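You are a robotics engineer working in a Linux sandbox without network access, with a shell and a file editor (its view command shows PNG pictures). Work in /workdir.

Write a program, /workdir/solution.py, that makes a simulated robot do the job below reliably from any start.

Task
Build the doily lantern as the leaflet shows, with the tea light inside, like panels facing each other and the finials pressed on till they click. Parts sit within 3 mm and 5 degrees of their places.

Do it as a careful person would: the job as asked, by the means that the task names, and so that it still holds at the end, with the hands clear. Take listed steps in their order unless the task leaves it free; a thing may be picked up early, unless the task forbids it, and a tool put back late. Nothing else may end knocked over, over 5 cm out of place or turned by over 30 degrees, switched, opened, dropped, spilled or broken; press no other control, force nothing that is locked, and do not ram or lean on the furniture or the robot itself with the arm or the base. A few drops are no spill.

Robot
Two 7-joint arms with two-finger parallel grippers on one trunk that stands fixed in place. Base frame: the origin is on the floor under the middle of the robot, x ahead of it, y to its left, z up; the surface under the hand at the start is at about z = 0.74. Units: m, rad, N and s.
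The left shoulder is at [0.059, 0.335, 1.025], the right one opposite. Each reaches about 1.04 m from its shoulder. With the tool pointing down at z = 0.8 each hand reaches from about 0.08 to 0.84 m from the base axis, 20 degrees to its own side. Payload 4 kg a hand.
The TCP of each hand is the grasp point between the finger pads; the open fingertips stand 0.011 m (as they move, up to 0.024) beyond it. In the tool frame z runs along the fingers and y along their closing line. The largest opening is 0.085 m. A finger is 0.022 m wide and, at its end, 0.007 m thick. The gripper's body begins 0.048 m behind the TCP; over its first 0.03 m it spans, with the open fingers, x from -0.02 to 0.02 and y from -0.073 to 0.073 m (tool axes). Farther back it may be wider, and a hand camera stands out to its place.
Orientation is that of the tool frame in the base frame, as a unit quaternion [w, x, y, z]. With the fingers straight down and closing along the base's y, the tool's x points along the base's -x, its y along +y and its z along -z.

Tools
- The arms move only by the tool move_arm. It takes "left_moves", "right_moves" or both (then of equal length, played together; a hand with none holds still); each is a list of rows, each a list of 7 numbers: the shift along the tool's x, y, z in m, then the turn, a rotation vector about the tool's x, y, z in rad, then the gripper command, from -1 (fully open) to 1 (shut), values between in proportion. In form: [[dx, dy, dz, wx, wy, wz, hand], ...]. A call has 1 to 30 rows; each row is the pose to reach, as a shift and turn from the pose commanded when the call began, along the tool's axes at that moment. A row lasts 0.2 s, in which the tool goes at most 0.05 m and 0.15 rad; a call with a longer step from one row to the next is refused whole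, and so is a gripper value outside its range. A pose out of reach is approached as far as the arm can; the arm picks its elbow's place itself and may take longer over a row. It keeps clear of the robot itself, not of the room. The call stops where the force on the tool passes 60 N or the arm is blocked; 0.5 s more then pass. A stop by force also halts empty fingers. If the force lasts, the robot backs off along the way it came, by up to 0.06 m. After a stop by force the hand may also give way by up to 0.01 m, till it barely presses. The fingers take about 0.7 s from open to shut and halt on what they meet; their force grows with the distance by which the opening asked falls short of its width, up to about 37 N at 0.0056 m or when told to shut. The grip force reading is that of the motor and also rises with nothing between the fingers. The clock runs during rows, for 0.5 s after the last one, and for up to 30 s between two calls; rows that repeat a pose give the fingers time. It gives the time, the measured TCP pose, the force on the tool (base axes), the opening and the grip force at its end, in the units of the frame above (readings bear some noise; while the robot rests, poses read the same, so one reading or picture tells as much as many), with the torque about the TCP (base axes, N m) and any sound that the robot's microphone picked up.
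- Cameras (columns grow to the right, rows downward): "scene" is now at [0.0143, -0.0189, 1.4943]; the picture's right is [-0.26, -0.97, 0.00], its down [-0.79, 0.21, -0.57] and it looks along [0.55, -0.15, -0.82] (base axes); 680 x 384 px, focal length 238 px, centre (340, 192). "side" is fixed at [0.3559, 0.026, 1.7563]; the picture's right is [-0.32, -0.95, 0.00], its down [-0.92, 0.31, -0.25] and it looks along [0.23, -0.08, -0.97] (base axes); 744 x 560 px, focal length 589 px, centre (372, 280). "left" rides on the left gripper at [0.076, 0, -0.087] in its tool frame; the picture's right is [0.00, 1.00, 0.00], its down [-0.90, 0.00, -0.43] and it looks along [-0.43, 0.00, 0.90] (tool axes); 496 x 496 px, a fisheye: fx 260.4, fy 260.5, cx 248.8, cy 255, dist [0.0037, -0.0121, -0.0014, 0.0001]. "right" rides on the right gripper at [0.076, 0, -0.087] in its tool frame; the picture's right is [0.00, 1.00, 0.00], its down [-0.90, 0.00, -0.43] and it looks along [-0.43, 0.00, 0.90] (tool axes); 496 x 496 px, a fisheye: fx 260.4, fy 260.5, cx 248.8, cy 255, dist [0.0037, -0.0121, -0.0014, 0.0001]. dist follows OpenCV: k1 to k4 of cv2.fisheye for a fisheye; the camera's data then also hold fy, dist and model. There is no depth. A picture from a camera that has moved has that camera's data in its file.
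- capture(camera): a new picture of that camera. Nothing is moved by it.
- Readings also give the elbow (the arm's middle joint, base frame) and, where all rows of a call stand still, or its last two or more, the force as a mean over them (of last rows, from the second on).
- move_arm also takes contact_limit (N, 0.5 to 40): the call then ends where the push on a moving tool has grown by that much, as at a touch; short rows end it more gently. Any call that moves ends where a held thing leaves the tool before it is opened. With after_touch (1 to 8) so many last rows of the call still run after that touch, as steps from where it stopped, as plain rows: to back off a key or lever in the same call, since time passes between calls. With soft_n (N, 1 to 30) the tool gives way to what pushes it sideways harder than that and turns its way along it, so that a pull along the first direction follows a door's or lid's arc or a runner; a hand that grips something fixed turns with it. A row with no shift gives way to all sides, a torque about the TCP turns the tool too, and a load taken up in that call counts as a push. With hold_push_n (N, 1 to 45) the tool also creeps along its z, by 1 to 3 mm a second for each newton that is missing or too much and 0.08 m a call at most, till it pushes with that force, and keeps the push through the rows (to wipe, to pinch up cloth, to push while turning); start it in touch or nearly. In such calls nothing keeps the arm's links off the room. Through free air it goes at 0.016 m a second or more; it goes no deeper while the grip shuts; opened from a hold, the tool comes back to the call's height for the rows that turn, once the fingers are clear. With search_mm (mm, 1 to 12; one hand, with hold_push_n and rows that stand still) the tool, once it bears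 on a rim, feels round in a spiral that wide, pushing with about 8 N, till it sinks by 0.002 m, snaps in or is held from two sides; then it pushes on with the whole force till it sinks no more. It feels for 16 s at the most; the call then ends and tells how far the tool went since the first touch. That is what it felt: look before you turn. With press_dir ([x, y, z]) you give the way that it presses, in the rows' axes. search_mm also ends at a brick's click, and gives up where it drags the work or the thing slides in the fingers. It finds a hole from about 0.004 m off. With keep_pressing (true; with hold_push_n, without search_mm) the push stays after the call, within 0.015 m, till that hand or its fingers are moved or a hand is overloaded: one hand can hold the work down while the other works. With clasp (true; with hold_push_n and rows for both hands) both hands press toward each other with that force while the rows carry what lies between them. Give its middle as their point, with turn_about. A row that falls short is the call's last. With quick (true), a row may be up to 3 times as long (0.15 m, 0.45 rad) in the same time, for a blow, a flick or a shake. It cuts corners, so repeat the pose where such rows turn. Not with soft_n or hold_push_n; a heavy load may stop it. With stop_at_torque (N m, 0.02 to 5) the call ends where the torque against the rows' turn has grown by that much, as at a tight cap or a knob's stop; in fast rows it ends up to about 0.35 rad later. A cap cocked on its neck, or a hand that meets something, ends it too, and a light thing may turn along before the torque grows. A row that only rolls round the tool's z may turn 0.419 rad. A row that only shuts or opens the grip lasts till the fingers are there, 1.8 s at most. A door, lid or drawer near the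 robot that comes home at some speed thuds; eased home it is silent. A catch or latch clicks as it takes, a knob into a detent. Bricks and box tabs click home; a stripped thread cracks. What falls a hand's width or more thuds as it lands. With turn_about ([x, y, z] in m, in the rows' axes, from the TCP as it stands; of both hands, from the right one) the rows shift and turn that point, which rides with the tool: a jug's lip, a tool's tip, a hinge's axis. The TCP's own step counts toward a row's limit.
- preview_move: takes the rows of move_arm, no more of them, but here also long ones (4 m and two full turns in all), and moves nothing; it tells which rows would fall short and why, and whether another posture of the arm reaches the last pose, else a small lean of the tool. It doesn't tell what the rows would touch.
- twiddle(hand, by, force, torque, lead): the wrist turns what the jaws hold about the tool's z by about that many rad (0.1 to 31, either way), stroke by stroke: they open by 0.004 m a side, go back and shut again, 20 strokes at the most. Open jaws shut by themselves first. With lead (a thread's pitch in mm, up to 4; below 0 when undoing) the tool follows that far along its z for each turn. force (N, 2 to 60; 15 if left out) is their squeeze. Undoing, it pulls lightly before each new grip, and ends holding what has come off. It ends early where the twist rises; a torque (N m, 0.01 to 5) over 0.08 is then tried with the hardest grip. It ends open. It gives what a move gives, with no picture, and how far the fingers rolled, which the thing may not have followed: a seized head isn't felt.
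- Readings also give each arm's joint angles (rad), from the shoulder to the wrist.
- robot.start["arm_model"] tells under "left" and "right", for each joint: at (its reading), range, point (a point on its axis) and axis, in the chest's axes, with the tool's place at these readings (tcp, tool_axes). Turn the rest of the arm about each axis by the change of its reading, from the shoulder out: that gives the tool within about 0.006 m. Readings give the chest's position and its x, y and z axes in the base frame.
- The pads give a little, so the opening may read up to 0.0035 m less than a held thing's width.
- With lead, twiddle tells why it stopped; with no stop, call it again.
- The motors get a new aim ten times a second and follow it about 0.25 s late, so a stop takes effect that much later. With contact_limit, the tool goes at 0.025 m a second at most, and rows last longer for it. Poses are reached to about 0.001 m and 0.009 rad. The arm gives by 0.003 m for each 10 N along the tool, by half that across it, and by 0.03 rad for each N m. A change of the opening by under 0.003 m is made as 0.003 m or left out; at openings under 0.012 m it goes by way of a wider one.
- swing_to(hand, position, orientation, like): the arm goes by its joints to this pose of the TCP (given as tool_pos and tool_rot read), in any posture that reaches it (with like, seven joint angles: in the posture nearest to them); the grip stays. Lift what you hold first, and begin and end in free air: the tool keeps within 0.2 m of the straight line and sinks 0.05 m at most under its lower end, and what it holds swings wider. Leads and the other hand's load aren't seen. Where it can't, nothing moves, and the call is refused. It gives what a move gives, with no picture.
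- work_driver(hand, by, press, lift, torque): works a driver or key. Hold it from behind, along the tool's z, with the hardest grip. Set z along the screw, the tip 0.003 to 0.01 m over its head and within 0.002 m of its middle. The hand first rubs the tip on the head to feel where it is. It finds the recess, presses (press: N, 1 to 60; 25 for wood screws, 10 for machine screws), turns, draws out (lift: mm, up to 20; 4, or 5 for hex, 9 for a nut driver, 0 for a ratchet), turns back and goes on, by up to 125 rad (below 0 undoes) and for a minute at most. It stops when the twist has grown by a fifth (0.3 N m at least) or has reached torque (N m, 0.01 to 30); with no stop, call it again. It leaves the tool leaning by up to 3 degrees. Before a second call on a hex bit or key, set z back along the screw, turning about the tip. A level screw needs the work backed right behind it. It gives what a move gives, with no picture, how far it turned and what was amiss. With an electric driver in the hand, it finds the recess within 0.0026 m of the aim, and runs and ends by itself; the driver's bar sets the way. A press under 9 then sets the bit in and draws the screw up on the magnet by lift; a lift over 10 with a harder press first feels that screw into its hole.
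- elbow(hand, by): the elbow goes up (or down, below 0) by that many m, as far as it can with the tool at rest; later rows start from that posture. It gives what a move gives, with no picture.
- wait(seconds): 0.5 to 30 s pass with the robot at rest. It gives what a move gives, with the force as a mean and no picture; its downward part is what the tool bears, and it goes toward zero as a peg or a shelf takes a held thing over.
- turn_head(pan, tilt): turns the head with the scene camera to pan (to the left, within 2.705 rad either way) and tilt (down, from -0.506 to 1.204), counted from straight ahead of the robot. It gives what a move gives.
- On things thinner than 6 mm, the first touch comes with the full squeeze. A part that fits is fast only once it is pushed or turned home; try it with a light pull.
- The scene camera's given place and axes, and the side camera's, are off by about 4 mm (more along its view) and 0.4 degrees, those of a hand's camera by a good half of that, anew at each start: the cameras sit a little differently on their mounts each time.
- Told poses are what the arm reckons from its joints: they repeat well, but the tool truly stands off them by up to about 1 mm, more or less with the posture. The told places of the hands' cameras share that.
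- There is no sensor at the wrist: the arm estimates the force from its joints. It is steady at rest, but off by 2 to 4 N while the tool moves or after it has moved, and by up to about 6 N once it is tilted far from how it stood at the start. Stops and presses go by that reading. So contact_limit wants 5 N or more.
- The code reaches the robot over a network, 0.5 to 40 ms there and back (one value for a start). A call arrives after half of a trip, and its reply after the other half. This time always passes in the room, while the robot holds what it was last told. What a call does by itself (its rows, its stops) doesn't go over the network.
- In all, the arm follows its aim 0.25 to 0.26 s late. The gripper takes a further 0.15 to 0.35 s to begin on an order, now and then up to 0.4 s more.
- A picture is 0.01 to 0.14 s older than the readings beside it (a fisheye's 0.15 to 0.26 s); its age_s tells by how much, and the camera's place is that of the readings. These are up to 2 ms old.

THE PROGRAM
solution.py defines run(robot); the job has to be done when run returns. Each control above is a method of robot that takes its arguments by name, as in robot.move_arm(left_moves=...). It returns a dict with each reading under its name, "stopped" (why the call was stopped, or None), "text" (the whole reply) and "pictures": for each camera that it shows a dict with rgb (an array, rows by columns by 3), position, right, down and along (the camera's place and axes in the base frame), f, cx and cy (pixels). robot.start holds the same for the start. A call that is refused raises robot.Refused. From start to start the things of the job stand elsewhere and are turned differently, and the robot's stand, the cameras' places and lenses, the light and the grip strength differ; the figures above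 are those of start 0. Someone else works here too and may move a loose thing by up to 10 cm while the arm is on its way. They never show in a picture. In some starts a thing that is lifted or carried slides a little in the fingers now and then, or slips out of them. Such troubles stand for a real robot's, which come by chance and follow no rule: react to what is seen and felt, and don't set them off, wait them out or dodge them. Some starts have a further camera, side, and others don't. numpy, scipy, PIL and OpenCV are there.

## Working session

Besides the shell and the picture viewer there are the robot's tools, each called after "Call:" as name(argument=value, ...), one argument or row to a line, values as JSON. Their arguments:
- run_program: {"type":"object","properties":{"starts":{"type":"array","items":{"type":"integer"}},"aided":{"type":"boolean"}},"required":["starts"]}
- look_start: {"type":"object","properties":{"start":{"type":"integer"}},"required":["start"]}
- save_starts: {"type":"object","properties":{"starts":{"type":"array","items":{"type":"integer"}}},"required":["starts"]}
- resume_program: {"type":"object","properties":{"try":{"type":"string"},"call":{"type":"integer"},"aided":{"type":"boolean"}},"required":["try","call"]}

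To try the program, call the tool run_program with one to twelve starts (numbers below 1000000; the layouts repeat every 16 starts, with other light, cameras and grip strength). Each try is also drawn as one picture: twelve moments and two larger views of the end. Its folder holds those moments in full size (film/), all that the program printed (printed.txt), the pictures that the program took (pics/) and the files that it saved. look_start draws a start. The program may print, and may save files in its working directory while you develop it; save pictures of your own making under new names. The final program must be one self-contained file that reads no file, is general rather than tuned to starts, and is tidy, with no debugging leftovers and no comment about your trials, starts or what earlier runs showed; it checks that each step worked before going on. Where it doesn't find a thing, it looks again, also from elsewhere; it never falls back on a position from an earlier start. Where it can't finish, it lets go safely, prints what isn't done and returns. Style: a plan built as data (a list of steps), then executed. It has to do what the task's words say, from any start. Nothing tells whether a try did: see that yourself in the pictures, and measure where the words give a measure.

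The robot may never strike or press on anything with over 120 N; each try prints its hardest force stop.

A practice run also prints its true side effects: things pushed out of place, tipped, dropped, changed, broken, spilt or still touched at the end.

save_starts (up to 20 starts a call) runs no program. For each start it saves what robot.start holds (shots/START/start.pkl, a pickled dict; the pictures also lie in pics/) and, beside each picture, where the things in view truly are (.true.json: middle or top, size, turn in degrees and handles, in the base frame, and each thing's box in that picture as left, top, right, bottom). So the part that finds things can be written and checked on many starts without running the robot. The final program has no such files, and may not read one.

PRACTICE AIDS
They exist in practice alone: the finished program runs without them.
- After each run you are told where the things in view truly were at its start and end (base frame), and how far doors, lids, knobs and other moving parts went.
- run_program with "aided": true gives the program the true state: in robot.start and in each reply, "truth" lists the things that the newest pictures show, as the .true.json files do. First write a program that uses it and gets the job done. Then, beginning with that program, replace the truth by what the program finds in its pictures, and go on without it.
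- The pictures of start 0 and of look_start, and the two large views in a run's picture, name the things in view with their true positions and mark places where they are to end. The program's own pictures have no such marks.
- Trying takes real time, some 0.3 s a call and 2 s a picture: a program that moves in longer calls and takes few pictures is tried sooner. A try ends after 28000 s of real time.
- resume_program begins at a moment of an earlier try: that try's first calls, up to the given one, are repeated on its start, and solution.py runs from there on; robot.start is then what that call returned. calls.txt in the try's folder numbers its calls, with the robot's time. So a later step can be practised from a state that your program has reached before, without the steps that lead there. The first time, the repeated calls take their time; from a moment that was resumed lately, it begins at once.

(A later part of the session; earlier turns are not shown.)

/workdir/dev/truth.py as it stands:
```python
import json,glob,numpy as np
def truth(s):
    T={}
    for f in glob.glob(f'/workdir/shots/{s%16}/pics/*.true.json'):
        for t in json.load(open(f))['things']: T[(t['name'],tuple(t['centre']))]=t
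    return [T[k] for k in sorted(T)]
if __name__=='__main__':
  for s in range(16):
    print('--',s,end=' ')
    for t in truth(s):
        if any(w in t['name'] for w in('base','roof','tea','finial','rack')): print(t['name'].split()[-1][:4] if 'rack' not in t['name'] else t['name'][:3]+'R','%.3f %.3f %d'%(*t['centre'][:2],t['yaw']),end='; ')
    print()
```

```bash
cd /workdir/dev; cat p8_build.py
```

```text
# ---------------------------------------------------------------- taking parts and putting them in

class Seat(Body):
    """A place for a part, which waits at the height hover above it and slides in from the height entry."""

    def __init__(self, name, local, parent=None, entry=0.0, hover=.035, turns=None):
        super().__init__(name, SHAPES[name], local, parent)
        self.entry, self.hover, self.turns = entry, hover, turns or SYMMETRY[name]


SEATS = {'tea light': (pose((0, 0, DECK)), .0074, .04), 'post': (pose((-PITCH, -PITCH, .008)), .020, .045),
         **dict.fromkeys(PANELS, (pose((0, -PITCH, DECK)), .110, .15)), 'roof': (pose((0, 0, .138)), .0193, .045),
         'finial': (pose((-PITCH, -PITCH, .145)), .0123, .035)}
MOUTHS = {'tea light': circle(.023, .001), 'post': border(.011, .011, .002), 'roof': border(.05, .05, .011),
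          **dict.fromkeys(PANELS, grid((-.039, .039), 0, (.003, .015))), 'finial': grid(0, 0, (-.002, .002, .006, .024))}
PECKS = [np.zeros(2)] * 2 + [np.array([np.cos(2.4 * k), np.sin(2.4 * k)]) * 0.4 * MM * np.sqrt(k) for k in range(1, 23)]
MEETING_PLACES = [(x, y, z) for z in (.9, 1.0) for x, y in ((.55, 0), (.5, -.15), (.5, .15), (.65, -.1), (.42, 0))]
BACK = pose(-EZ * .05)


def room_around(shape, T, body):
    """The distance on the table between a shape at T and a body."""
    frame = flat_pose(*T[:2, 3], 0, heading(T[:, np.abs(T[2, :3]).argmin()]))
    corners = apply(inv(frame) @ T, shape.corners)
    outline = np.array([[corners.min(0) - EZ, corners.max(0) + EZ]])
    return box_distance(apply(inv(frame) @ body.T, body.shape.skin), outline)[0]


def grip_spread(body, slide=1.5, swing=2.0):
    """Prior deviations of a held body, which can slide and swing between the pads but hardly across them."""
    across = np.abs(body.local[1, :3])
    return spread(.4 + slide * np.sqrt(np.maximum(1 - across ** 2, 0)), .6 + swing * across)


def slips(body):
    """Poses to which a held part may have slid or swung between the pads."""
    tool = body.parent.T
    closing, pads = tool[:3, 1], apply(tool, EZ * .012)
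    aside = unit(np.cross(closing, EZ))
    moves = [pose(-EZ * d) for d in (-.008, .006, .012, .018)] + [pose(aside * d) for d in (-.008, .008)]
    return [move @ body.T for move in moves + [about(pads, turn(closing, a * DEG)) for a in (-12, -6, 6, 12)]]


class Handler:
    """Takes parts and puts them into seats or on the table."""

    def __init__(self, scene):
        self.scene, self.rig, self.hands = scene, scene.rig, list(scene.rig.hands.values())
        self.tried = []

    def way_to_take(self, hand, body, grip, space=None):
        """The way to a part, and the tool's pose on that part once it is held."""
        space = space or Space(self.scene, hand, [body], parked=True)
        turns = spins(24) if body.name in ROUND_HANDLED else SYMMETRY[body.name]
        way = reach(space, body.T, grip.local, grip.widths, turns, RISE[body.name], above)
        return way, way.spin @ grip.local if way.q is not None and body.name in ROUND_HANDLED else grip.local

    def way_to_put(self, hand, seat, grip, hold, space=None):
        return reach(space or Space(self.scene, hand, parked=True), seat.T, hold, grip.widths, seat.turns, seat.hover)

    def choose(self, bodies, seat, grips, limit=np.inf):
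        """The best hand, part and grip for a seat, or only for picking up, or None. Tried ones count for less."""
        best, least = None, limit
        for hand in self.hands:
            spaces = {b: Space(self.scene, hand, [b], parked=True) for b in bodies}
            for grip in sorted(grips, key=lambda g: g.cost):
                cost = grip.cost + .4 * self.tried.count((hand, grip)) + .1 * [h for h, _ in self.tried].count(hand)
                if cost < least:
                    way, hold, body = min((self.way_to_take(hand, b, grip, spaces[b]) + (b,) for b in bodies),
                                          key=lambda option: option[0].cost)
                    cost += way.cost
                    if cost < least and seat:
                        cost += self.way_to_put(hand, seat, grip, hold, spaces[body]).cost
                    if cost < least:
                        best, least = (hand, body, grip), cost
        log('choose', bodies and bodies[0].name, best and (best[0].name, grips.index(best[2])), round(least, 2))
        return best

    def take(self, hand, body, grip):
        scene, rise = self.scene, RISE[body.name]
        way, hold = self.way_to_take(hand, body, grip)
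        self.tried.append((hand, grip))
        hand.open_to(grip.opening)
        travel(scene, hand, way.before, way.q)
        scene.confirm(self.rig.look(hand.name), body)
        tool, rack = body.T @ way.spin @ grip.local, body.parent
        if gap(tool, way.T)[1] > 12 * DEG:
            raise Trouble(f'the {body.name} lies another way round')
        hand.move(above(tool, rise - .005))
        if grip.opening == OPEN and not hand.move(above(tool, .007), step=.005, contact_limit=8):
            hand.settle(above(tool, .007), tool[:3, 3])
            tool = above(hand.aim, -.007)
        if hand.move(tool, step=.005, contact_limit=8) and hand.T[2, 3] > tool[2, 3] + .002:
            hand.move(above(tool, rise))
            raise Astray(body.lineage()[-1], 'was in the way of the fingers')
        if grip.opening == OPEN:
            hand.move(above(tool, -.005), step=.001, contact_limit=5)
            log('  table', show(inv(tool) @ hand.T), hand.force)
        if not self.shut(hand, grip):
            hand.move(above(tool, rise))
            raise Astray(body.lineage()[-1], 'was missed by the grip')
        if rack:
            body.slot = Seat(body.name, levelled(body.local), rack, rack.shape.corners[:, 2].max() - RACK_FLOOR, rise)
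        body.origin, body.seat = body.slot if rack else Seat(body.name, laid_flat(body.shape, body.T)), None
        hand.load, body.parent, body.local = body, hand, inv(hold)
        if rack:
            self.draw_out(hand, body.slot)
        else:
            hand.move(raised(tool, .02), step=.005)
        hand.move(raised(hand.aim, rise - .02), step=.015)
        for _ in range(6):
            if Space(scene, hand).box_gaps(body.T, body.shape.boxes).min() < .004:
                hand.rise(.025)

    def shut(self, hand, grip):
        """Closes the fingers for a grip; opens them again unless they meet the width expected."""
        least, most = (.072, .0835) if grip.opening == OPEN else (max(grip.width - .0035, .0012), grip.width + .0015)
        hand.open_to(max(grip.width - .006, 0))
        hand.stay(2)
        hand.grip, hand.held_width = grip, hand.width
        if least < hand.width < most and hand.width > max(grip.width - .005, 0):
            return True
        hand.open_to(grip.opening)
        return False

    def meeting(self, giver, grip, hold):
        """The way to a place in the air where the other hand can get to hold on the load, both hands forming a V."""
        scene, body, own, best = self.scene, giver.load, inv(giver.load.local), Reach()
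        if box_distance(apply(inv(hold) @ own, hand_skin(round(giver.width, 2))), hand_boxes(grip.opening)).min() < .015:
            return best
        down, across = unit(own[:3, 2] + hold[:3, 2]), unit(own[:3, 2] - hold[:3, 2])
        level = pose(R=np.diag([giver.side, -giver.side, -1]) @ [np.cross(across, down), across, down])
        spaces = [Space(scene, hand, parked=True) for hand in (giver, giver.other)]
        for place, yaw, pitch, roll in itertools.product(MEETING_PLACES, (0, 30, -30), (0, -30), (0, 20, -20)):
            cost = 3 * (place[2] - .9) + (abs(yaw) + abs(pitch) + abs(roll)) / 200
            T = (pose(place) @ turn(EZ, yaw * DEG) @ turn(EY, pitch * DEG) @ turn(EX, roll * DEG) @ level
                 @ pose(-body.shape.middle))
            if cost < best.cost and spaces[0].box_gaps(T, body.shape.boxes).min() > .025:
                effort, q = spaces[0].posture([T @ own @ BACK, T @ own], giver.grip.widths, .008)
                if cost + effort < best.cost:
                    elbow = giver.kinematics.forward(q[None])[0][0, 3]
                    space = Space(scene, giver.other, [body], beside=(T @ own, elbow))
                    cost += effort + space.posture([T @ hold @ BACK, T @ hold], grip.widths, .004)[0]
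                    if cost < best.cost:
                        best = Reach(cost, T @ own, None, T @ own @ BACK, q)
        return best

    def hand_over(self, giver, seat):
        """Passes the load to the other hand, in a grip with which that can bring it to the seat."""
        scene, body, taker, options = self.scene, giver.load, giver.other, []
        grips = [(g.cost + self.way_to_put(taker, seat, g, g.local).cost, g) for g in GRIPS[body.name]]
        for cost, grip in sorted(grips, key=first):
            for hold in [spin @ grip.local for spin in SYMMETRY[body.name]]:
                if cost < min([np.inf] + [option[0] - .5 for option in options]):
                    way = self.meeting(giver, grip, hold)
                    options.append((cost + way.cost, way, grip, hold))
        cost, way, grip, hold = min(options + [(np.inf, None, None, None)], key=first)
        if cost == np.inf:
            raise Trouble(f'the {body.name} cannot be passed to the other hand')
        log('meeting', taker.name, GRIPS[body.name].index(grip), round(cost, 2), way.T[:3, 3], len(options))
        taker.open_to(grip.opening)
        travel(scene, giver, way.before, way.q)
        giver.move(way.T, step=.02)
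        tool = body.T @ hold
        q = Space(scene, taker, [body]).posture([tool @ BACK, tool], grip.widths)[1]
        if q is None or not try_routes(scene, taker, tool @ BACK, q):
            raise Trouble(f'the {taker.name} hand cannot get to the {body.name}')
        views, held = self.rig.look(taker.name, giver.name), body.local
        skewed = [body.T @ turn(EZ, a * DEG) for a in (0, -20, -10, 10, 20)]
        scene.best_fit(views, body, skewed + slips(body), spread(3, 4))
        found = share(fit(views, {body: spread(2, 3), views[1]: spread(1.2, .2)}, scene.bodies, reaches=(3, 2)), body)
        log('  in hand %.2f' % found, show(inv(held) @ body.local), groove_turn(views, body, scene.bodies) if body.name == 'post' else '')
        if found < .4:
            body.local = held
            raise Trouble(f'the {body.name} is not held as it should be')
        tool = body.T @ hold
        taker.move(tool @ BACK)
        blocked = taker.move(tool, step=.005, contact_limit=8) and gap(taker.T, tool)[0] > .003
        if blocked or not self.shut(taker, grip):
            taker.move(tool @ BACK)
            raise Trouble(f'the {taker.name} hand missed the {body.name}')
        giver.load, taker.load, body.parent, body.local = None, body, taker, inv(hold)
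        giver.open_to(giver.grip.opening)
        giver.move(giver.aim @ BACK, step=.008, contact_limit=10)

    def drag(self, body):
        """Draws a part that cannot be gripped to a freer place, under the tip of a shut hand."""
        scene, best, T, shape = self.scene, Reach(), body.T, body.shape
        spaces, others = [Space(scene, hand, [body], parked=True) for hand in self.hands], self.loose(but=body)
        jam = lambda d: box_distance(apply(inv(shifted(T, d)), spaces[0].points), shape.boxes).min()
        room = lambda d: min([.06] + [room_around(shape, shifted(T, d), other) for other in others])
        pulls = [spin[:3, 0] * length for spin in spins(16) for length in (.05, .09)]
        pulls = [(.3 * norm((body.middle + d)[:2] - (.52, -.1)) - 10 * room(d) + 2 * norm(d), d) for d in pulls
                 if all(jam(s * d) > min(jam(0 * d), 0) - .002 for s in (.1, .25, .5, .75, 1))]
        over = body.middle + (np.vstack([np.eye(3), -np.eye(3), [0, 0, 0]]) * np.ptp(shape.corners, axis=0) * .3) @ T[:3, :3].T
        tops = [p + EZ * (.2 - cast([(shape, T)], p + EZ * .2, -EZ[None])[0][0]) for p in over]
        for (cost, pull), top in itertools.product(sorted(pulls, key=first)[:6], tops):
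            cost += 10 * (top[2] - TABLE) + 5 * norm(top - body.middle) + 2 * np.cross(top - body.middle, unit(pull))[2] ** 2 / .01
            for space, azimuth, tilt in itertools.product(spaces, np.arange(8) * np.pi / 4, (0, 25, -25, -45)):
                if np.isfinite(top[2]) and cost + abs(tilt) / 50 + .05 < best.cost:
                    tool = pose(top) @ tool_axes(azimuth, tilt * DEG) @ pose((-PAD * np.sign(tilt), 0, -tip_length(0)))
                    effort, q = space.posture([raised(tool, .04), shifted(tool, pull), tool], [0], -.002)
                    if cost + abs(tilt) / 50 + effort < best.cost:
                        best, hand, way = Reach(cost + abs(tilt) / 50 + effort, tool, None, raised(tool, .04), q), space.hand, pull
        if best.q is None:
            raise Trouble(f'the {body.name} cannot be reached')
        log('drag', hand.name, way, show(best.T), best.cost)
        hand.open_to(0)
        travel(scene, hand, best.before, best.q)
        hand.move(raised(best.T, .006), step=.005, contact_limit=8)
        hand.move(raised(best.T, -.012), step=.002, contact_limit=6)
        hand.move(shifted(hand.aim, way), step=.005, contact_limit=12)
        log('  dragged', show(inv(best.T) @ hand.T), hand.force)
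        body.put(shifted(T, (hand.T - best.T)[:3, 3] * (1, 1, 0)))
        hand.rise(.06)
        scene.refind(body)

    def loose(self, but):
        return [b for b in self.scene.bodies if b.parent is None and b is not but]

    def draw_out(self, hand, slot):
        """Lifts the load out of its slot, leaning it a little inward so that it cannot wedge and take the rack along."""
        body, rack, pivot = hand.load, slot.parent, apply(slot.T, EZ * slot.entry / 2)
        inward = unit((rack.T[:3, 3] - pivot) * (1, 1, 0))
        for angle in (1.2, -.5, 2.5):
            axis = (hand.aim @ body.local)[:3, 2]
            start = about(pivot, rotation(np.cross(axis, EZ + inward * angle * DEG))) @ hand.aim
            hand.move(start, raised(start, .02), step=.003)
            if self.scene.stayed(self.rig.look(hand.name), rack, pivot, .02):
                return
            hand.move(start, step=.002, contact_limit=8)
        self.let_go(hand, slot.T, rack)
        raise Astray(rack, f'came along with a {body.name}')

    def let_go(self, hand, T, parent=None):
        body, hand.load = hand.load, None
        hand.open_to(hand.grip.opening)
        body.put(T, parent)
        hand.rise(RISE[body.name])

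    def put(self, hand, seat):
        """Carries the load to a seat and leaves it there."""
        body = hand.load
        way = self.way_to_put(hand, seat, hand.grip, inv(body.local))
        if way.q is None:
            raise Trouble(f'the {body.name} cannot be brought to its place')
        body.seat = seat
        travel(self.scene, hand, way.before, way.q)
        if seat.parent:
            self.insert(hand, seat, way.spin)
        else:
            self.lay(hand, seat.T @ way.spin)

    def lay(self, hand, T):
        body = hand.load
        tool = T @ inv(body.local)
        hand.move(raised(tool, .008), step=.005, contact_limit=10)
        hand.move(raised(tool, -.001), step=.002, contact_limit=8)
        self.let_go(hand, T)
        self.scene.confirm(self.rig.look(hand.name), body)

    def watch(self, hand, seat):
        """Brings the other hand's camera to where it sees the seat from aside; returns the cameras to use."""
        other, points = hand.other, apply(raised(seat.T, seat.entry), MOUTHS[seat.name])
        space = Space(self.scene, other, sinking=seat.hover)
        own = unit(np.cross(hand.T[:3, 1], EZ))
        other.open_to(OPEN)
        for _, _, T, q in self.scene.viewpoints(other, points, np.arange(0, 360, 20) * DEG, (.2, .25, .3), (20, 35, 50),
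                                                space, lambda eye: 2 * (unit(eye - points.mean(0)) @ own) ** 2):
            if try_routes(self.scene, other, T, q):
                return hand.name, other.name
        log('no watcher')
        return hand.name,

    def measure(self, hand, carrier, cameras, thorough):
        """Measures the held part against the thing that it goes into, and what stands in that."""
        scene, body, riders = self.scene, hand.load, self.scene.riders(carrier)
        views, reaches = self.rig.look(*cameras), (6, 4, 2.5, 2) if thorough else (4, 2.5, 2)
        posts = [b for b in riders if b.name == 'post' and carrier is scene.base]
        for post in posts:
            post.local = post.seat.local
        free = {body: grip_spread(body), carrier: spread((2, 2, .7), (.1, .1, 1))}
        free.update({v: spread(1.2, .2) for v in views[1:]})
        free.update({p: spread((.3, .3, .1), (.15, .15, .7)) for p in posts})
        held, stood, anchors = body.local, carrier.T, [b for b in riders if b not in posts]
        tally = fit(views, free, scene.bodies, anchors, reaches)
        if share(tally, carrier, *riders) < LEAST_SHARE:
            carrier.put(stood)
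            body.local = held
            raise Astray(carrier, 'is not where it was')
        if thorough:
            unmoved = body.local
            slid = scene.best_fit(views, body, slips(body), grip_spread(body, 3, 3))
            log('  slips %.2f %.2f' % (share(tally, body), slid), show(inv(unmoved) @ body.local))
            if slid > share(tally, body) + (.12 if body.name == 'finial' else .04):
                tally = fit(views, free, scene.bodies, anchors, (2.5, 2))
            else:
                body.local = unmoved
        log('  measure', body.name, '%.2f' % share(tally, body), show(inv(held) @ body.local), '| %.2f' % share(tally, carrier, *riders), show(inv(stood) @ carrier.T))

    def mouth(self, seat):
        """The pose of a seat, moved along with the posts that flank or carry it."""
        posts = [p for p in self.scene.named('post') if p.parent is seat.parent is self.scene.base]
        tops = [(apply(p.T, EZ * POST_LENGTH), apply(p.seat.T, EZ * POST_LENGTH)) for p in posts]
        shifts = [true - ideal for true, ideal in tops if norm((ideal - seat.T[:3, 3])[:2]) < .07]
        return shifted(seat.T, np.mean(shifts, 0) * (1, 1, 0)) if shifts and seat.name != 'post' else seat.T

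    def insert(self, hand, seat, spin):
        """Lines the load up by sight, pecks round the mouth of the seat till it enters, and lowers it home."""
        body, entry, entered = hand.load, seat.entry, 0
        target = lambda height: raised(self.mouth(seat) @ spin @ inv(body.local), height)
        height = lambda: body.T[2, 3] - seat.T[2, 3]
        cameras = self.watch(hand, seat)
        self.measure(hand, seat.parent, cameras, True)
        hand.move(target(seat.hover - .01))
        if hand.move(target(entry + .004), step=.004, contact_limit=8) and height() > entry + .005:
            body.put(raised(body.T, entry - height()), hand)
            hand.move(raised(hand.aim, .005), step=.005)
        for attempt, peck in enumerate(PECKS):
            if attempt % 3 == 0 or attempt == 1:
                self.measure(hand, seat.parent, cameras, attempt % 6 == 1)
            start = shifted(target(entry + .0025), seat.T[:3, :2] @ peck)
            hand.settle(start, apply(start @ body.local, np.zeros(3)))
            start = hand.aim
            hand.move(raised(start, -.008), step=.0015, contact_limit=6)
            log('  peck', seat.name, attempt, show(inv(self.mouth(seat)) @ body.T @ inv(spin)), hand.force)
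            if height() < entry - .003:
                for limit in (8, 12, 18):
                    left = height()
                    if left > (.006 if seat.name == 'finial' else .0018):
                        hand.move(raised(hand.aim, -left - .002), step=.004 if left > .01 else .002, contact_limit=limit)
                log('  lowered', seat.name, attempt, show(inv(seat.T) @ body.T @ inv(spin)), hand.force)
                entered += height() < min(entry - .006, .025)
                if height() < (.009 if seat.name == 'finial' else .003) or entered > 1:
                    break
            hand.move(raised(start, .0015), step=.005)
        else:
            hand.move(target(seat.hover), step=.01)
            raise Trouble(f'the {seat.name} would not go in')
        self.let_go(hand, seat.T @ spin, seat.parent)
        self.check_seated(body, self.rig.look(*cameras))

    def check_seated(self, body, views):
        scene, ideal = self.scene, body.local
        free = {body: spread((1, 1, 2), (1, 1, 2)), **{v: spread(1, .15) for v in views}}
        others = [b for b in scene.riders(body.parent) if b is not body]
        found = share(fit(views, free, scene.bodies, [body.parent] + others, (4, 2.5, 2)), body)
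        log('  placed', body.name, '%.2f' % found, show(inv(ideal) @ body.local), groove_turn(views, body, scene.bodies) if body.name == 'post' else '')
        off, body.local = gap(ideal, body.local)[0], ideal
        if body.name != 'finial' and (found < .45 or off > .003):
            raise Astray(body, 'does not sit in its place')

    def press(self, finial):
        """Presses a finial down with one fingertip of a shut hand until it clicks."""
        scene = self.scene
        hold = pose((0, 0, .022)) @ DOWN @ pose((0, .0035, -tip_length(0)))
        ways = [(reach(Space(scene, hand, [finial], parked=True), finial.T, hold, [0], spins(12), .035), hand)
                for hand in self.hands]
        way, hand = min(ways, key=lambda option: option[0].cost + 2 * norm(option[1].T[:3, 3] - finial.middle))
        if way.q is None:
            raise Trouble('a finial cannot be reached from above')
        hand.open_to(0)
        travel(scene, hand, way.before, way.q)
        for force in (22, 32, 45):
            hand.move(raised(way.T, .008), step=.005, contact_limit=8)
            touched = hand.move(raised(way.T, -.005), step=.0015, contact_limit=6)
            log('  touch', show(inv(way.T) @ hand.T), hand.force)
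            if touched:
                hand.stay(8, hold_push_n=force)
                log('  press', force, show(inv(way.T) @ hand.T), hand.force, self.rig.clicks)
            hand.move(raised(hand.aim, .008), step=.004)
            if self.rig.clicks or not touched:
                break
        hand.move(way.before, step=.01)
        if not self.rig.clicks:
            raise Astray(finial, 'did not click')
```

```bash
cd /workdir/dev; cat p9_plan.py; cat trace.py; cat mk.sh; cat t7.py; cat b1.py
```

```text
# ---------------------------------------------------------------- the job

LANTERN = Shape(box(.064, .064, (0, .167), BROWN, edged=False), box(.011, .011, (.167, .186), BRASS, edged=False))
ROOM_AROUND = {'finial': (.045, .10), 'tea light': (.025, .04), 'roof': (.02, .05)}
TRIES = 8


class Builder(Handler):
    """The steps of the job. Each can be called again after it has run into trouble."""

    def __init__(self, robot):
        super().__init__(Scene(Rig(robot)))
        self.site, self.lost = None, []

    def site_cost(self, T):
        cost = norm((T[:2, 3] - (.49, -.06)) / (.07, .12)) ** 2 + (wrap(heading(T[:, 0]), np.pi / 2) / (25 * DEG)) ** 2
        for body in self.loose(but=self.scene.base):
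            room = room_around(LANTERN, T, body)
            least, wish = ROOM_AROUND.get(body.name, (.045, .08))
            cost += 1.5 * np.clip((wish - room) / (wish - least), 0, 1)
            if room < least:
                cost += {'finial': 1, 'tea light': 3, 'roof': 6}.get(body.name, 100)
        return cost

    def clear_places(self, body, T):
        """Poses on the table with room all round for a part that rests as it does at T, the nearest first."""
        others, lantern, places = self.loose(but=body), Body('lantern', LANTERN, self.site), []
        for x, y, _ in grid(np.arange(.36, .70, .02), np.arange(-.48, .12, .02), 0):
            middle = apply(T, body.shape.middle)
            place = shifted(T, (x - middle[0], y - middle[1], 0))
            room = min(room_around(body.shape, place, lantern) - .10, *[room_around(body.shape, place, b) for b in others])
            if room > .02:
                places.append((.3 * norm(middle[:2] - (x, y)) + np.hypot(x - .5, (y + .2) / 2) - 5 * min(room, .055), place))
        chosen = []
        for _, place in sorted(places, key=first):
            if all(gap(place, other)[0] > .05 for other in chosen):
                chosen.append(place)
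        return chosen[:4]

    def table_seats(self, body, T):
        """Seats on the table for a part that has lain at T. A post is stood up if possible, a panel never."""
        flat = laid_flat(body.shape, T)
        attitudes = [(pose(np.r_[flat[:2, 3], TABLE]), spins(12))] if body.name == 'post' else []
        attitudes += [(flat, None)] if lean(flat) > 1 or body.name not in ('post', *PANELS) else []
        return [Seat(body.name, place, turns=turns) for T, turns in attitudes for place in self.clear_places(body, T)]

    def shift(self, body, seats):
        """Moves a part to the first of these seats that can be reached; says whether there was one."""
        for seat in seats:
            choice = self.choose([body], seat, GRIPS[body.name] + PICKING_GRIPS.get(body.name, []))
            if choice:
                self.take(*choice)
                self.put(choice[0], seat)
                return True
        return False

    def put_aside(self, hand):
        """Puts the load back where it came from, or else on the table."""
        body = hand.load
        for seat in [body.slot or body.origin, body.origin] + self.table_seats(body, body.origin.T):
            if self.way_to_put(hand, seat, hand.grip, inv(body.local)).q is not None:
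                return self.put(hand, seat)
        raise Trouble(f'the {body.name} cannot be put down')

    def cramped(self, body):
        """Whether a part lies in the lantern's way, or could hardly be taken once the lantern stands beside it."""
        room = room_around(LANTERN, self.site, body)
        if body.name != 'finial' or not ROOM_AROUND['finial'][0] < room < .12:
            return room < ROOM_AROUND[body.name][0]
        gone = [body, self.scene.base] + self.scene.named('roof', 'tea light')
        spaces = [Space(self.scene, hand, gone, parked=True, extra=[Body('lantern', LANTERN, self.site)])
                  for hand in self.hands]
        return all(self.way_to_take(space.hand, body, grip, space)[0].cost > 1.5
                   for space in spaces for grip in GRIPS['finial'][:6])

    # ---- the steps

    def survey(self):
        self.scene.survey()

    def choose_site(self):
        base = self.scene.base
        sites = [pose(p) for p in grid(np.arange(.41, .62, .015), np.arange(-.30, .08, .015), TABLE)]
        self.site = min([(self.site_cost(base.T) - 2, base.T)] + [(self.site_cost(T), T) for T in sites], key=first)[1]
        log('site', show(base.T), self.site_cost(base.T), '->', show(self.site), self.site_cost(self.site))

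    def make_room(self):
        for body in self.loose(but=self.scene.base):
            if body.name in ROOM_AROUND and self.cramped(body):
                self.shift(body, self.table_seats(body, body.T))

    def site_base(self):
        base = self.scene.base
        if norm((base.T - self.site)[:2, 3]) > .015 or abs(wrap(heading(base.T[:, 0] @ inv(self.site).T), np.pi / 2)) > .1:
            if all(room_around(LANTERN, self.site, b) > .008 for b in self.loose(but=base)):
                self.shift(base, [Seat('base', self.site)])
        base.local = self.site = flat_pose(*base.T[:2, 3], TABLE, wrap(heading(base.T[:, 0]), np.pi / 2))

    def install(self, name, quarter):
        """Fills one seat of the lantern; returns the part that sits in it."""
        base = self.scene.base
        local, entry, hover = SEATS[name]
        seat, parts = Seat(name, turn(EZ, quarter * np.pi / 2) @ local, base, entry, hover), self.scene.named(name)
        for body in parts:
            if body.parent is base and gap(body.T, seat.T)[0] < .01:
                return body
        spare = [b for b in parts if b.parent is not base]
        fallen = [b for b in spare if b.parent is None and b.origin and (b.slot or not b.seat or b.seat.parent)]
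        hand = next((hand for hand in self.hands if hand.load), None) or self.fetch(fallen or spare, seat)
        body, self.rig.clicks = hand.load, 0
        self.put(hand, seat)
        return body

    def fetch(self, parts, seat):
        """Gets one of the parts into a hand that can bring it to the seat; returns that hand.

        A part that lies awkwardly is passed from hand to hand, laid down elsewhere or dragged out first.
        """
        name, loose = seat.name, [b for b in parts if b.parent is None]
        passed = name in ('post', *PANELS)
        for limit in (3, 4, np.inf, np.inf, np.inf):
            choice = self.choose(parts, seat, GRIPS[name], limit)
            if choice:
                self.take(*choice)
                return choice[0]
            choice = passed and loose and self.choose(loose, None, PICKING_GRIPS[name], limit)
            if choice:
                self.take(*choice)
                self.hand_over(choice[0], seat)
                return choice[0].other
            if loose and (passed or not any(self.shift(b, self.table_seats(b, b.T)) for b in loose)) and limit > 3:
                self.drag(loose[0])
        raise Trouble(f'no {name} can be brought to its place')

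    def cap(self, quarter):
        finial = self.install('finial', quarter)
        if not self.rig.clicks:
            self.press(finial)

    def finish(self):
        for hand in self.hands:
            hand.open_to(OPEN)
            park(self.scene, hand)

    def recover(self, trouble):
        """Finds again what went astray, and frees the hands unless their load can still be used."""
        if isinstance(trouble, Astray) and trouble.body not in self.lost:
            self.lost.append(trouble.body)
        for hand in self.hands:
            if hand.T[2, 3] < 1.0:
                hand.rise(.06)
        while self.lost:
            self.scene.refind(self.lost[0])
            self.lost.pop(0)
        for hand in self.hands:
            if hand.load and not (isinstance(trouble, Astray) and hand.load.seat and hand.load.seat.parent is self.scene.base):
                self.put_aside(hand)

    def give_up(self):
        """Puts down what is held, if need be right below the hand, and takes the hands away."""
        for hand in self.hands:
            with contextlib.suppress(Trouble):
                if hand.load:
                    self.put_aside(hand)
            with contextlib.suppress(Trouble):
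                if hand.load:
                    hand.move(raised(hand.aim, TABLE - hand.aim[2, 3]), step=.005, contact_limit=6)
                    self.let_go(hand, hand.load.T)
        with contextlib.suppress(Trouble):
            self.finish()

    def perform(self, action, arguments):
        trouble, self.tried = None, []
        for _ in range(TRIES):
            try:
                if trouble:
                    self.recover(trouble)
                return action(self, *arguments)
            except Trouble as error:
                trouble = error
                log('TROUBLE', trouble)
        raise trouble


PLAN = [('find the parts', Builder.survey),
        ('choose where to build', Builder.choose_site),
        ('make room for the base', Builder.make_room),
        ('set the base within reach', Builder.site_base),
        ('make room round the base', Builder.make_room),
        ('put the tea light in the ring', Builder.install, 'tea light', 0),
        *[('stand a post in its socket', Builder.install, 'post', k) for k in (1, 2, 0, 3)],
        *[('slide in a pink panel', Builder.install, 'pink panel', k) for k in (1, 3)],
        *[('slide in a blue panel', Builder.install, 'blue panel', k) for k in (0, 2)],
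        ('lay the roof on the pins', Builder.install, 'roof', 0),
        *[('press on a finial', Builder.cap, k) for k in (1, 2, 0, 3)],
        ('take the hands away', Builder.finish)]


def run(robot):
    builder = Builder(robot)
    for k, (title, action, *arguments) in enumerate(PLAN):
        log('==', title)
        try:
            builder.perform(action, arguments)
        except Trouble as trouble:
            builder.give_up()
            print(f'Stopped, because {trouble}. Not done:', '; '.join(step[0] for step in PLAN[k:]))
            return
import pickle, time as _time
_n=[0]
def _wrap_rig():
    call,look=Rig.call,Rig.look
    def c(self,control,**a):
        ag=''
        if control=='swing_to':
            H=self.hands[a['hand']]; J,_,TT=H.kinematics.forward(np.linspace(H.q,a['like'],12))
            G=np.array([armgap(H,T,j[3]) for T,j in zip(TT,J)])
            ag='armgap min %s end %s'%((G.min(0)*1000).round().astype(int).tolist(),(G[-1]*1000).round().astype(int).tolist())
        try: r=call(self,control,**a)
        except Exception as e:
            _n[0]+=0; open('trace.txt','a').write('REFUSED %s %s %s %s\n'%(control,str(e)[:400],ag,np.round(a.get('position',0),3))); raise
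        _n[0]+=1
        h=a.get('hand') or ('left' if 'left_moves' in a else 'right')
        rows=a.get(h+'_moves'); opt={k:v for k,v in a.items() if 'moves' not in k and k not in('hand','position','orientation','like')}
        std=('time_s','left_','right_','chest','head pan','left joints','right joints','stops so far')
        extra=[l for l in r['text'].split('\n') if not l.startswith(std)]
        s='#%d t=%.0f %s %s %s %s -> p=%s F=%s w=%.1f g=%s %s'%(_n[0],r['time_s'],h[0].upper(),control[:5],('n%d d=%s'%(len(rows),(np.array(rows[-1][:3])*1000).round(1).tolist())) if rows else '',opt or '',
            (np.array(r[h+'_tool_pos'])*1000).round(1).tolist(),r[h+'_ft_force'],r[h+'_width']*1000,r[h+'_grasp_force'],' | '.join(extra)[:260]+ag)
        open('trace.txt','a').write(s+'\n'); self.last=r
        if VERBOSE[0]: print(s)
        return r
    def l(self,*cams):
        told={n:h.T.copy() for n,h in self.hands.items()}
        vs=look(self,*cams)
        for v in vs:
            _n[0]+=1; v.id=_n[0]
            d=dict(v.__dict__); d['rgb']=d['rgb'].astype(np.uint8); d['mount']=v.mount.local.copy(); d['readT']=told
            for k in list(d):
                if k in('image','linear','classes','nearest','known','remote'): del d[k]
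            d['bodies']=[(b.name,b.seen_at(v),b.held) for b in _scene[0].bodies if b.name in SHAPES] if _scene else []
            pickle.dump(d,open('v%03d_%s.pkl'%(_n[0],v.camera),'wb')); open('trace.txt','a').write('#%d look %s\n'%(_n[0],v.camera))
        return vs
    Rig.call,Rig.look=c,l
VERBOSE=[False]
_wrap_rig()
def show(T): return '%s mm rot %s'%((T[:3,3]*1000).round(2),(rotvec(T)/DEG).round(2))
np.set_printoptions(precision=3,suppress=True,linewidth=200)
def log(*a):
    s=' '.join(map(str,a)); open('trace.txt','a').write('LOG '+s+'\n'); open('log.txt','a').write('[%d %.0fs] '%(_n[0],_time.process_time())+s+'\n')
_scene=[]
_si=Scene.__init__
def _init(self,rig): _si(self,rig); _scene.append(self)
Scene.__init__=_init
def armgap(H,T,elbow):
    def pts(h,T,e):
        l=np.vstack([arm_line(h,T,e),apply(T,[EZ*.0])]); return [np.linspace(a,b,8) for a,b in zip(l,l[1:])]
    A,B=pts(H,T,elbow),pts(H.other,H.other.T,H.other.elbow)
    d=lambda a,b: norm(np.vstack(a)[:,None]-np.vstack(b)).min()
    return [d(A[:3],B[:3]),d(A[3:],B[:3]),d(A[:3],B[3:]),d(A[3:],B[3:])]
#!/bin/bash
cd /workdir/dev; cat p0_math.py p1_shape.py p1b_parts.py p2_view.py p3_arm.py p4_space.py p5_find.py p6_scene.py p7_grips.py p8_build.py p9_plan.py "$@" trace.py > ../solution.py
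# offline plan test: python t7.py starts...   (start>=100: random layout)
exec(open('/workdir/dev/g2.py').read())
OUT=[]
def log(*a):
    if a[0]=='choose': OUT.append('%s:%s%s=%s'%(a[1][:2],a[2][0][0] if a[2] else '-',a[2][1] if a[2] else '',a[3]))
    elif a[0] in('TROUBLE','no watcher'): OUT.append('<'+' '.join(map(str,a))+'>')
def load_scene(B,s):
    L,B.scene.walls=pickle.load(open(f'/workdir/shots/scene{s%16}.pkl','rb')); sc=B.scene; sc.bodies=[]; sc.lids=[]
    for n,T,p in L: b=part(n,T); b.put(T,sc.bodies[p] if p is not None else None); sc.bodies.append(b)
    sc.base=sc.named('base')[0]
    if s>=100:
        r=np.random.default_rng(s); mv=[b for b in sc.bodies if b.name in('base','roof','tea light','finial')]; leaf=sc.named('leaflet')[0]
        done=[b for b in sc.bodies if b.parent is None and b not in mv]
        for b in sorted(mv,key=lambda b:-b.shape.radius):
            while 1:
                x=r.uniform(.37,.78); y={'base':r.uniform(-.18,.08),'roof':r.uniform(-.43,.02)}.get(b.name,r.uniform(-.45,.09))
                T=flat_pose(x,y,0,r.uniform(0,7))@shifted(b.T,-b.middle*(1,1,0))
                if all(room_around(b.shape,T,o)>.022 and (o is leaf or room_around(o.shape,o.T,part(b.name,T))>.022) for o in done) and (x<leaf.T[0,3] or y>leaf.T[1,3]+.25): break
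            b.put(T); done.append(b)
        sc.walls=walls(max(leaf.T[0,3],*[apply(b.T,b.shape.corners)[:,0].max() for b in sc.bodies if b is not leaf])+.04,-sc.walls[1,3])
def fmove(h,*P,**k):
    T=P[-1]; h.T=h.aim=T; q,e,_,room=h.kinematics.inverse(T); i=np.abs(q-h.q).max(1).argmin(); h.q,h.elbow=q[i],e[i]
def fswing(h,T,q): h.T=h.aim=T; h.q=np.array(q); h.elbow=h.kinematics.forward(h.q[None])[0][0,3]; NS[0]+=1
def fopen(h,w): h.width=w
Hand.move,Hand.swing,Hand.open_to=fmove,fswing,fopen
NS=[0]
class Off(Builder):
    def survey(s): load_scene(s,S); [park(s.scene,h) for h in s.hands]
    def take(s,hand,body,grip):
        way,hold=s.way_to_take(hand,body,grip); hand.open_to(grip.opening); travel(s.scene,hand,way.before,way.q)
        body.origin=Seat(body.name,body.T); hand.width=grip.width; hand.load=body; hand.grip=grip; body.parent,body.local=hand,inv(hold)
    def lay(s,hand,T):
        hand.move(T@inv(hand.load.local)); s.let_go(hand,T); OUT.append('->(%.2f,%.2f)'%tuple(T[:2,3]))
    def insert(s,hand,seat,spin):
        s.watch(hand,seat); hand.move(seat.T@spin@inv(hand.load.local)); s.let_go(hand,seat.T@spin,seat.parent)
    def press(s,f): pass
if __name__=='__main__':
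  for S in map(int,sys.argv[1:]):
    B=Off(FakeRobot(S%16)); OUT.clear(); t=time.time(); NS[0]=0; TRIES=1
    for title,action,*a in PLAN:
        try: B.perform(getattr(Off,action.__name__),a)
        except Trouble as e: OUT.append('FAIL'); break
    print(S,'%.0fs %dsw'%(time.time()-t,NS[0]),*OUT,flush=True)
# bench helpers: rebuild scene + views of a run
exec(open('/workdir/dev/g2.py').read())
def ids(run,lo,hi): return [i for i in sorted(int(re.search(r'/v(\d+)_',f)[1]) for f in glob.glob(f'/workdir/runs/{run}/v*.pkl')) if lo<=i<=hi]
def bench(run,lo,hi):
    vs=[V(run,i) for i in ids(run,lo,hi)]
    sc=Scene.__new__(Scene); sc.lids=[]; sc.bodies=[part(n,T) for n,T,h in vs[0].bodies]; sc.base=sc.named('base')[0]; sc.walls=walls(.85,-.6)
    return sc,vs
def lost(sc,name): return max(sc.named(name),key=lambda b:apply(b.T,b.shape.corners)[:,2].min())
def rv(p,r): return pose(np.array(p)*MM,rotation(np.array(r)*DEG))
PAL=np.array([(255,255,255),(150,200,240),(40,70,130),(0,200,255),(30,30,60),(200,100,255),(255,120,0),(0,0,0),(0,255,0),(160,160,0)],np.uint8)
def cls(v): return PAL[v.classes]
def rawim(v): return np.clip(v.image[...,::-1]*200,0,255).astype(np.uint8)
def builder(run,lo,hi):
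    sc,vs=bench(run,lo,hi); B=Builder(FakeRobot(int(run.split('start')[1])%16)); sc.rig=B.rig; B.scene=sc; B.site=sc.base.T
    sc.walls=pickle.load(open('/workdir/shots/scene%d.pkl'%(int(run.split('start')[1])%16),'rb'))[1]
    for b in sc.bodies:
        for c in sc.named('base','post rack','panel rack'):
            if c is not b and b.parent is None and b.name not in('base','post rack','panel rack') and lean(b.T)<.1 and .744<b.T[2,3]<.9 and np.all(np.abs(apply(inv(c.T),b.T[:3,3])[:2])<c.shape.corners.max(0)[:2]): b.put(b.T,c)
    return B,vs
```

```bash
cd /workdir/dev; cat g2.py; cat fake.py; cat slides.py; cat lg.sh; export OMP_NUM_THREADS=1; (timeout 560 python t7.py 0 1 2 3 4 5 6 7 > /tmp/a.txt 2>&1 &) ; timeout 560 python t7.py 8 9 10 11 12 13 14 15 > /tmp/b.txt 2>&1; sleep 15; cat /tmp/a.txt /tmp/b.txt
```

```text
import glob,time,os
for f in ['p0_math','p1_shape','p1b_parts','p2_view','p3_arm','p4_space','p5_find','p6_scene','p7_grips','p8_build','p9_plan','fake','dbg']:
    if os.path.exists(f'/workdir/dev/{f}.py'): exec(compile(open(f'/workdir/dev/{f}.py').read(),f,'exec'))
import sys; sys.path.insert(0,'/workdir/dev')
from truth import truth
def survey_views(s): return lvs('%s_start%d/../%s_start%d/..//%s_start%d'%(('006' if s<8 else '007',s)*3),{}) if 0 else [lv(f,M) for M in [{}] for f in sorted(glob.glob('/workdir/runs/%s_start%d/v*.pkl'%('006' if s<8 else '007',s)))]
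def true_bodies(s):
    B=[];po=[];pa=[]
    for t in truth(s):
        x,y,z=t['centre']; a=t['yaw']*DEG; n=t['name']
        k={'lantern base':'base','lantern roof':'roof','tea light':'tea light'}.get(n)
        if k: B.append(Body(k,SHAPES[k],flat_pose(x,y,TABLE,a)))
        elif n=='lantern post': po.append(Body('post',SHAPES['post'],flat_pose(x,y,.745,a)))
        elif n=='doily panel': pa.append(Body('panel',None,flat_pose(x,y,z,a)@turn(EX,3.5*DEG)@pose((0,0,-.0545))))
        elif n=='brass finial': B.append(Body('finial',SHAPES['finial'],flat_pose(x,y,.7479,a)@turn(EY,np.pi/2)@pose((0,0,-.011))))
    po.sort(key=lambda b:b.T[1,3]); pa.sort(key=lambda b:b.T[1,3])
    for i,b in enumerate(pa): b.name='blue panel' if i<2 else 'pink panel'; b.shape=SHAPES[b.name]
    for n,L in(('post rack',po),('panel rack',pa)):
        c=np.mean([b.T[:3,3] for b in L],0); B.append(Body(n,SHAPES[n],flat_pose(c[0],c[1],TABLE,heading(L[-1].T[:3,3]-L[0].T[:3,3])-np.pi/2)))
    return B+po+pa

log=print

import re
def V(run,i): return lv(min(glob.glob(f'/workdir/runs/{run}/v*.pkl'),key=lambda f:abs(int(re.search(r'/v(\d+)_',f)[1])-i-.1)))
import pickle
class FakeRobot:
    class Refused(Exception): pass
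    def __init__(s,n): s.start=pickle.load(open(f'/workdir/shots/{n}/start.pkl','rb')); s.state=dict(s.start); s.log=[]
    def swing_to(s,hand,position,orientation,like):
        st=s.state; st[hand+'_tool_pos']=position; st[hand+'_tool_rot']=orientation; st[hand+'_joint angles']=like
        ch=pose(s.start['chest position'],np.array(s.start['chest axes']).T)
        st[hand+'_elbow']=Kinematics(s.start['arm_model'][hand],ch).forward(np.array([like]))[0][0,3]; s.log.append((hand,np.round(position,2)))
        return dict(st)
    def capture(s,camera): return s.start
import re,sys,glob,numpy as np
for f in sorted(sum([glob.glob(f'/workdir/runs/{r}_start*/log.txt') for r in sys.argv[1:]],[])):
    out=[]
    for l in open(f):
        m=re.match(r'\[(\d+) .*measure (\D+) ([\d.]+) \[(.*?)\] mm rot \[(.*?)\]',l)
        if m:
            d=np.array(m[4].split(),float); a=np.array(m[5].split(),float)
            if np.linalg.norm(d)>3 or np.linalg.norm(a)>3 or float(m[3])<.5 and m[2]!='finial': out.append('#%s %s %s %s %s'%(m[1],m[2],m[3],d.round(1),a.round(1)))
        if 'TROUBLE' in l: out.append(l.strip()[:90])
    print(f.split('/')[-2]); [print('   ',o) for o in out[:9]]
#!/bin/bash
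# lg.sh run_start [from-pattern]
sed -e 's/  */ /g' -e 's/\[ /[/g' -e 's/ mm rot//g' /workdir/runs/$1/log.txt | cut -c1-170
0 25s 116sw fi:r3=0.73 ->(0.46,-0.35) fi:r15=0.88 ->(0.39,-0.34) ba:r3=0.06 ->(0.50,-0.12) te:r4=0.49 po:r48=0.27 po:l46=0.22 po:l64=0.48 po:l44=0.23 pi:r3=0.6 pi:l3=0.32 bl:r2=0.32 bl:l3=0.2 ro:r3=0.15 fi:r2=0.74 fi:r2=1.26 fi:l4=2.12 fi:-=3 fi:r14=0.83 ->(0.51,-0.37) fi:r3=1.09
1 24s 114sw fi:r13=0.74 ->(0.46,-0.31) ba:r3=0.12 ->(0.46,-0.09) te:r4=0.46 po:r48=0.64 po:l28=1.06 po:l12=1.03 po:l64=0.32 pi:l3=0.37 pi:l2=0.37 bl:r2=0.35 bl:l2=0.2 ro:r3=0.21 fi:r2=0.9 fi:r4=1.08 fi:r2=1.0 fi:r0=1.98
2 19s 102sw te:r4=0.43 po:r50=0.97 <no watcher> po:l13=1.26 po:l67=1.43 po:l66=0.48 pi:l2=0.34 pi:l2=0.36 bl:l2=0.25 bl:l2=0.25 ro:l2=1.07 fi:r3=0.8 fi:l0=1.15 fi:r0=1.05 fi:-=3 fi:r14=0.71 ->(0.51,-0.25) fi:r5=1.38
3 26s 124sw fi:r13=0.68 ->(0.53,-0.39) fi:l19=1.52 ->(0.59,0.05) fi:r13=0.64 ->(0.61,-0.35) ba:r3=0.15 ->(0.42,-0.15) te:r3=0.73 po:l46=0.43 po:l46=0.17 po:l64=0.55 po:l30=0.41 pi:l3=0.62 pi:l2=0.62 bl:r2=0.39 bl:l3=0.3 ro:r2=0.52 fi:r2=0.78 fi:l2=0.73 fi:r2=0.92 fi:-=3 fi:r18=1.07 ->(0.65,-0.15) fi:r0=1.88
4 22s 110sw ba:r3=0.03 ->(0.56,-0.03) te:r4=0.43 po:l46=0.14 po:l46=0.13 po:l64=0.15 po:l28=0.14 pi:l3=0.74 pi:l3=0.39 bl:l3=0.35 bl:l3=0.21 ro:r3=0.12 fi:r2=0.71 fi:l2=0.83 fi:r2=0.72 fi:r2=0.92
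5 24s 105sw ba:r3=0.1 ->(0.42,-0.06) te:l4=0.42 po:l46=0.19 po:l46=0.15 po:l64=0.25 po:l28=0.2 pi:l2=0.41 pi:l2=0.42 bl:l3=0.4 bl:l3=0.28 ro:r3=0.17 fi:r2=0.95 fi:l2=0.77 fi:l8=1.33 fi:l0=1.61
6 26s 109sw ba:l3=0.09 ->(0.41,0.02) te:r4=0.55 po:r46=0.25 po:r30=1.02 <no watcher> po:r14=1.14 po:l64=0.42 pi:l2=0.34 pi:l2=0.4 bl:l2=0.3 bl:r2=0.2 ro:r3=0.13 fi:r2=0.73 fi:l2=0.98 fi:r2=1.34 fi:-=3 fi:r14=0.73 ->(0.49,-0.23) fi:l2=1.39
7 30s 123sw ba:r4=0.25 ->(0.49,-0.25) te:r4=0.48 po:r48=0.59 po:l28=0.56 po:l67=1.83 po:l10=0.48 pi:r3=1.22 pi:l4=1.17 bl:r3=0.67 bl:r3=0.69 ro:r3=0.25 fi:r6=1.57 fi:r2=0.98 fi:l2=1.52 fi:-=3 fi:l17=0.96 ->(0.51,-0.03) fi:r3=1.05 <no watcher>
8 21s 112sw fi:r2=0.89 ->(0.50,-0.27) te:r3=1.0 po:l48=0.25 po:l48=0.3 po:l66=0.41 po:l30=0.37 pi:l4=1.06 pi:l3=0.34 bl:r3=0.52 bl:l3=0.18 ro:r3=0.09 fi:r3=0.7 fi:l3=0.85 fi:r2=0.72 fi:r2=0.9
9 23s 132sw te:r1=2.06 po:r48=0.3 po:l30=0.73 po:l12=1.15 po:l64=0.46 pi:r2=0.49 pi:r3=0.42 bl:r2=0.35 bl:r3=0.24 ro:r3=0.19 fi:r1=1.21 fi:-=3 fi:r14=0.75 ->(0.51,-0.40) fi:r3=1.01 fi:r0=2.46 fi:-=3 fi:r14=0.8 ->(0.51,-0.40) fi:r3=1.25
10 24s 114sw fi:r13=0.7 ->(0.47,-0.31) ba:r1=0.9 ->(0.41,-0.06) te:r4=0.46 po:l46=0.47 po:l48=0.48 po:l64=0.75 po:l28=0.22 pi:l2=0.36 pi:l2=0.38 bl:l2=0.34 bl:l3=0.24 ro:r4=0.54 fi:r2=0.75 fi:r5=1.24 fi:r3=0.99 fi:l2=1.5
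11 23s 107sw ba:l3=0.06 ->(0.44,-0.04) te:r4=0.48 po:r48=0.36 po:l28=0.4 po:l10=0.41 po:l64=0.32 pi:l2=0.35 pi:l2=0.37 bl:l2=0.31 bl:l2=0.24 ro:r3=0.31 fi:r2=0.73 fi:l2=0.75 fi:r3=0.95 fi:l2=1.46
12 26s 118sw ba:r3=0.06 ->(0.49,-0.07) te:r3=0.65 po:r48=0.36 po:l28=0.63 po:l10=0.66 po:l64=0.39 pi:l3=0.4 pi:l2=0.35 bl:l3=0.42 bl:l2=0.19 ro:r3=0.15 fi:r2=0.7 fi:r4=1.2 fi:r0=1.14 fi:-=3 fi:r24=1.34 ->(0.52,-0.31) fi:r4=1.05
13 22s 109sw ba:l3=0.04 ->(0.46,-0.04) te:r4=0.47 po:l46=0.16 po:l48=0.3 po:l66=0.49 po:l14=0.7 pi:l3=0.42 pi:l2=0.41 bl:l2=0.33 bl:l2=0.25 ro:r3=0.21 fi:r2=0.72 fi:l2=0.9 fi:r2=0.94 fi:l0=1.74
14 23s 120sw ba:r3=0.11 ->(0.47,-0.18) te:r3=0.63 po:l46=0.6 po:l46=0.27 po:l64=0.68 po:l30=0.46 pi:r2=0.44 pi:r3=0.42 bl:r2=0.35 bl:r2=0.27 ro:r3=0.19 fi:r2=0.72 fi:r4=1.02 fi:r2=0.77 fi:r0=1.28
15 25s 108sw fi:r13=0.88 ->(0.44,-0.25) ba:l3=0.06 ->(0.49,-0.03) te:r4=0.54 po:l46=0.12 po:l48=0.3 po:l66=0.41 po:l14=0.63 pi:l3=0.37 pi:l2=0.37 bl:l3=0.27 bl:l2=0.21 ro:r3=0.15 fi:r2=0.74 fi:r5=1.12 fi:r3=0.93 fi:r4=1.18
```

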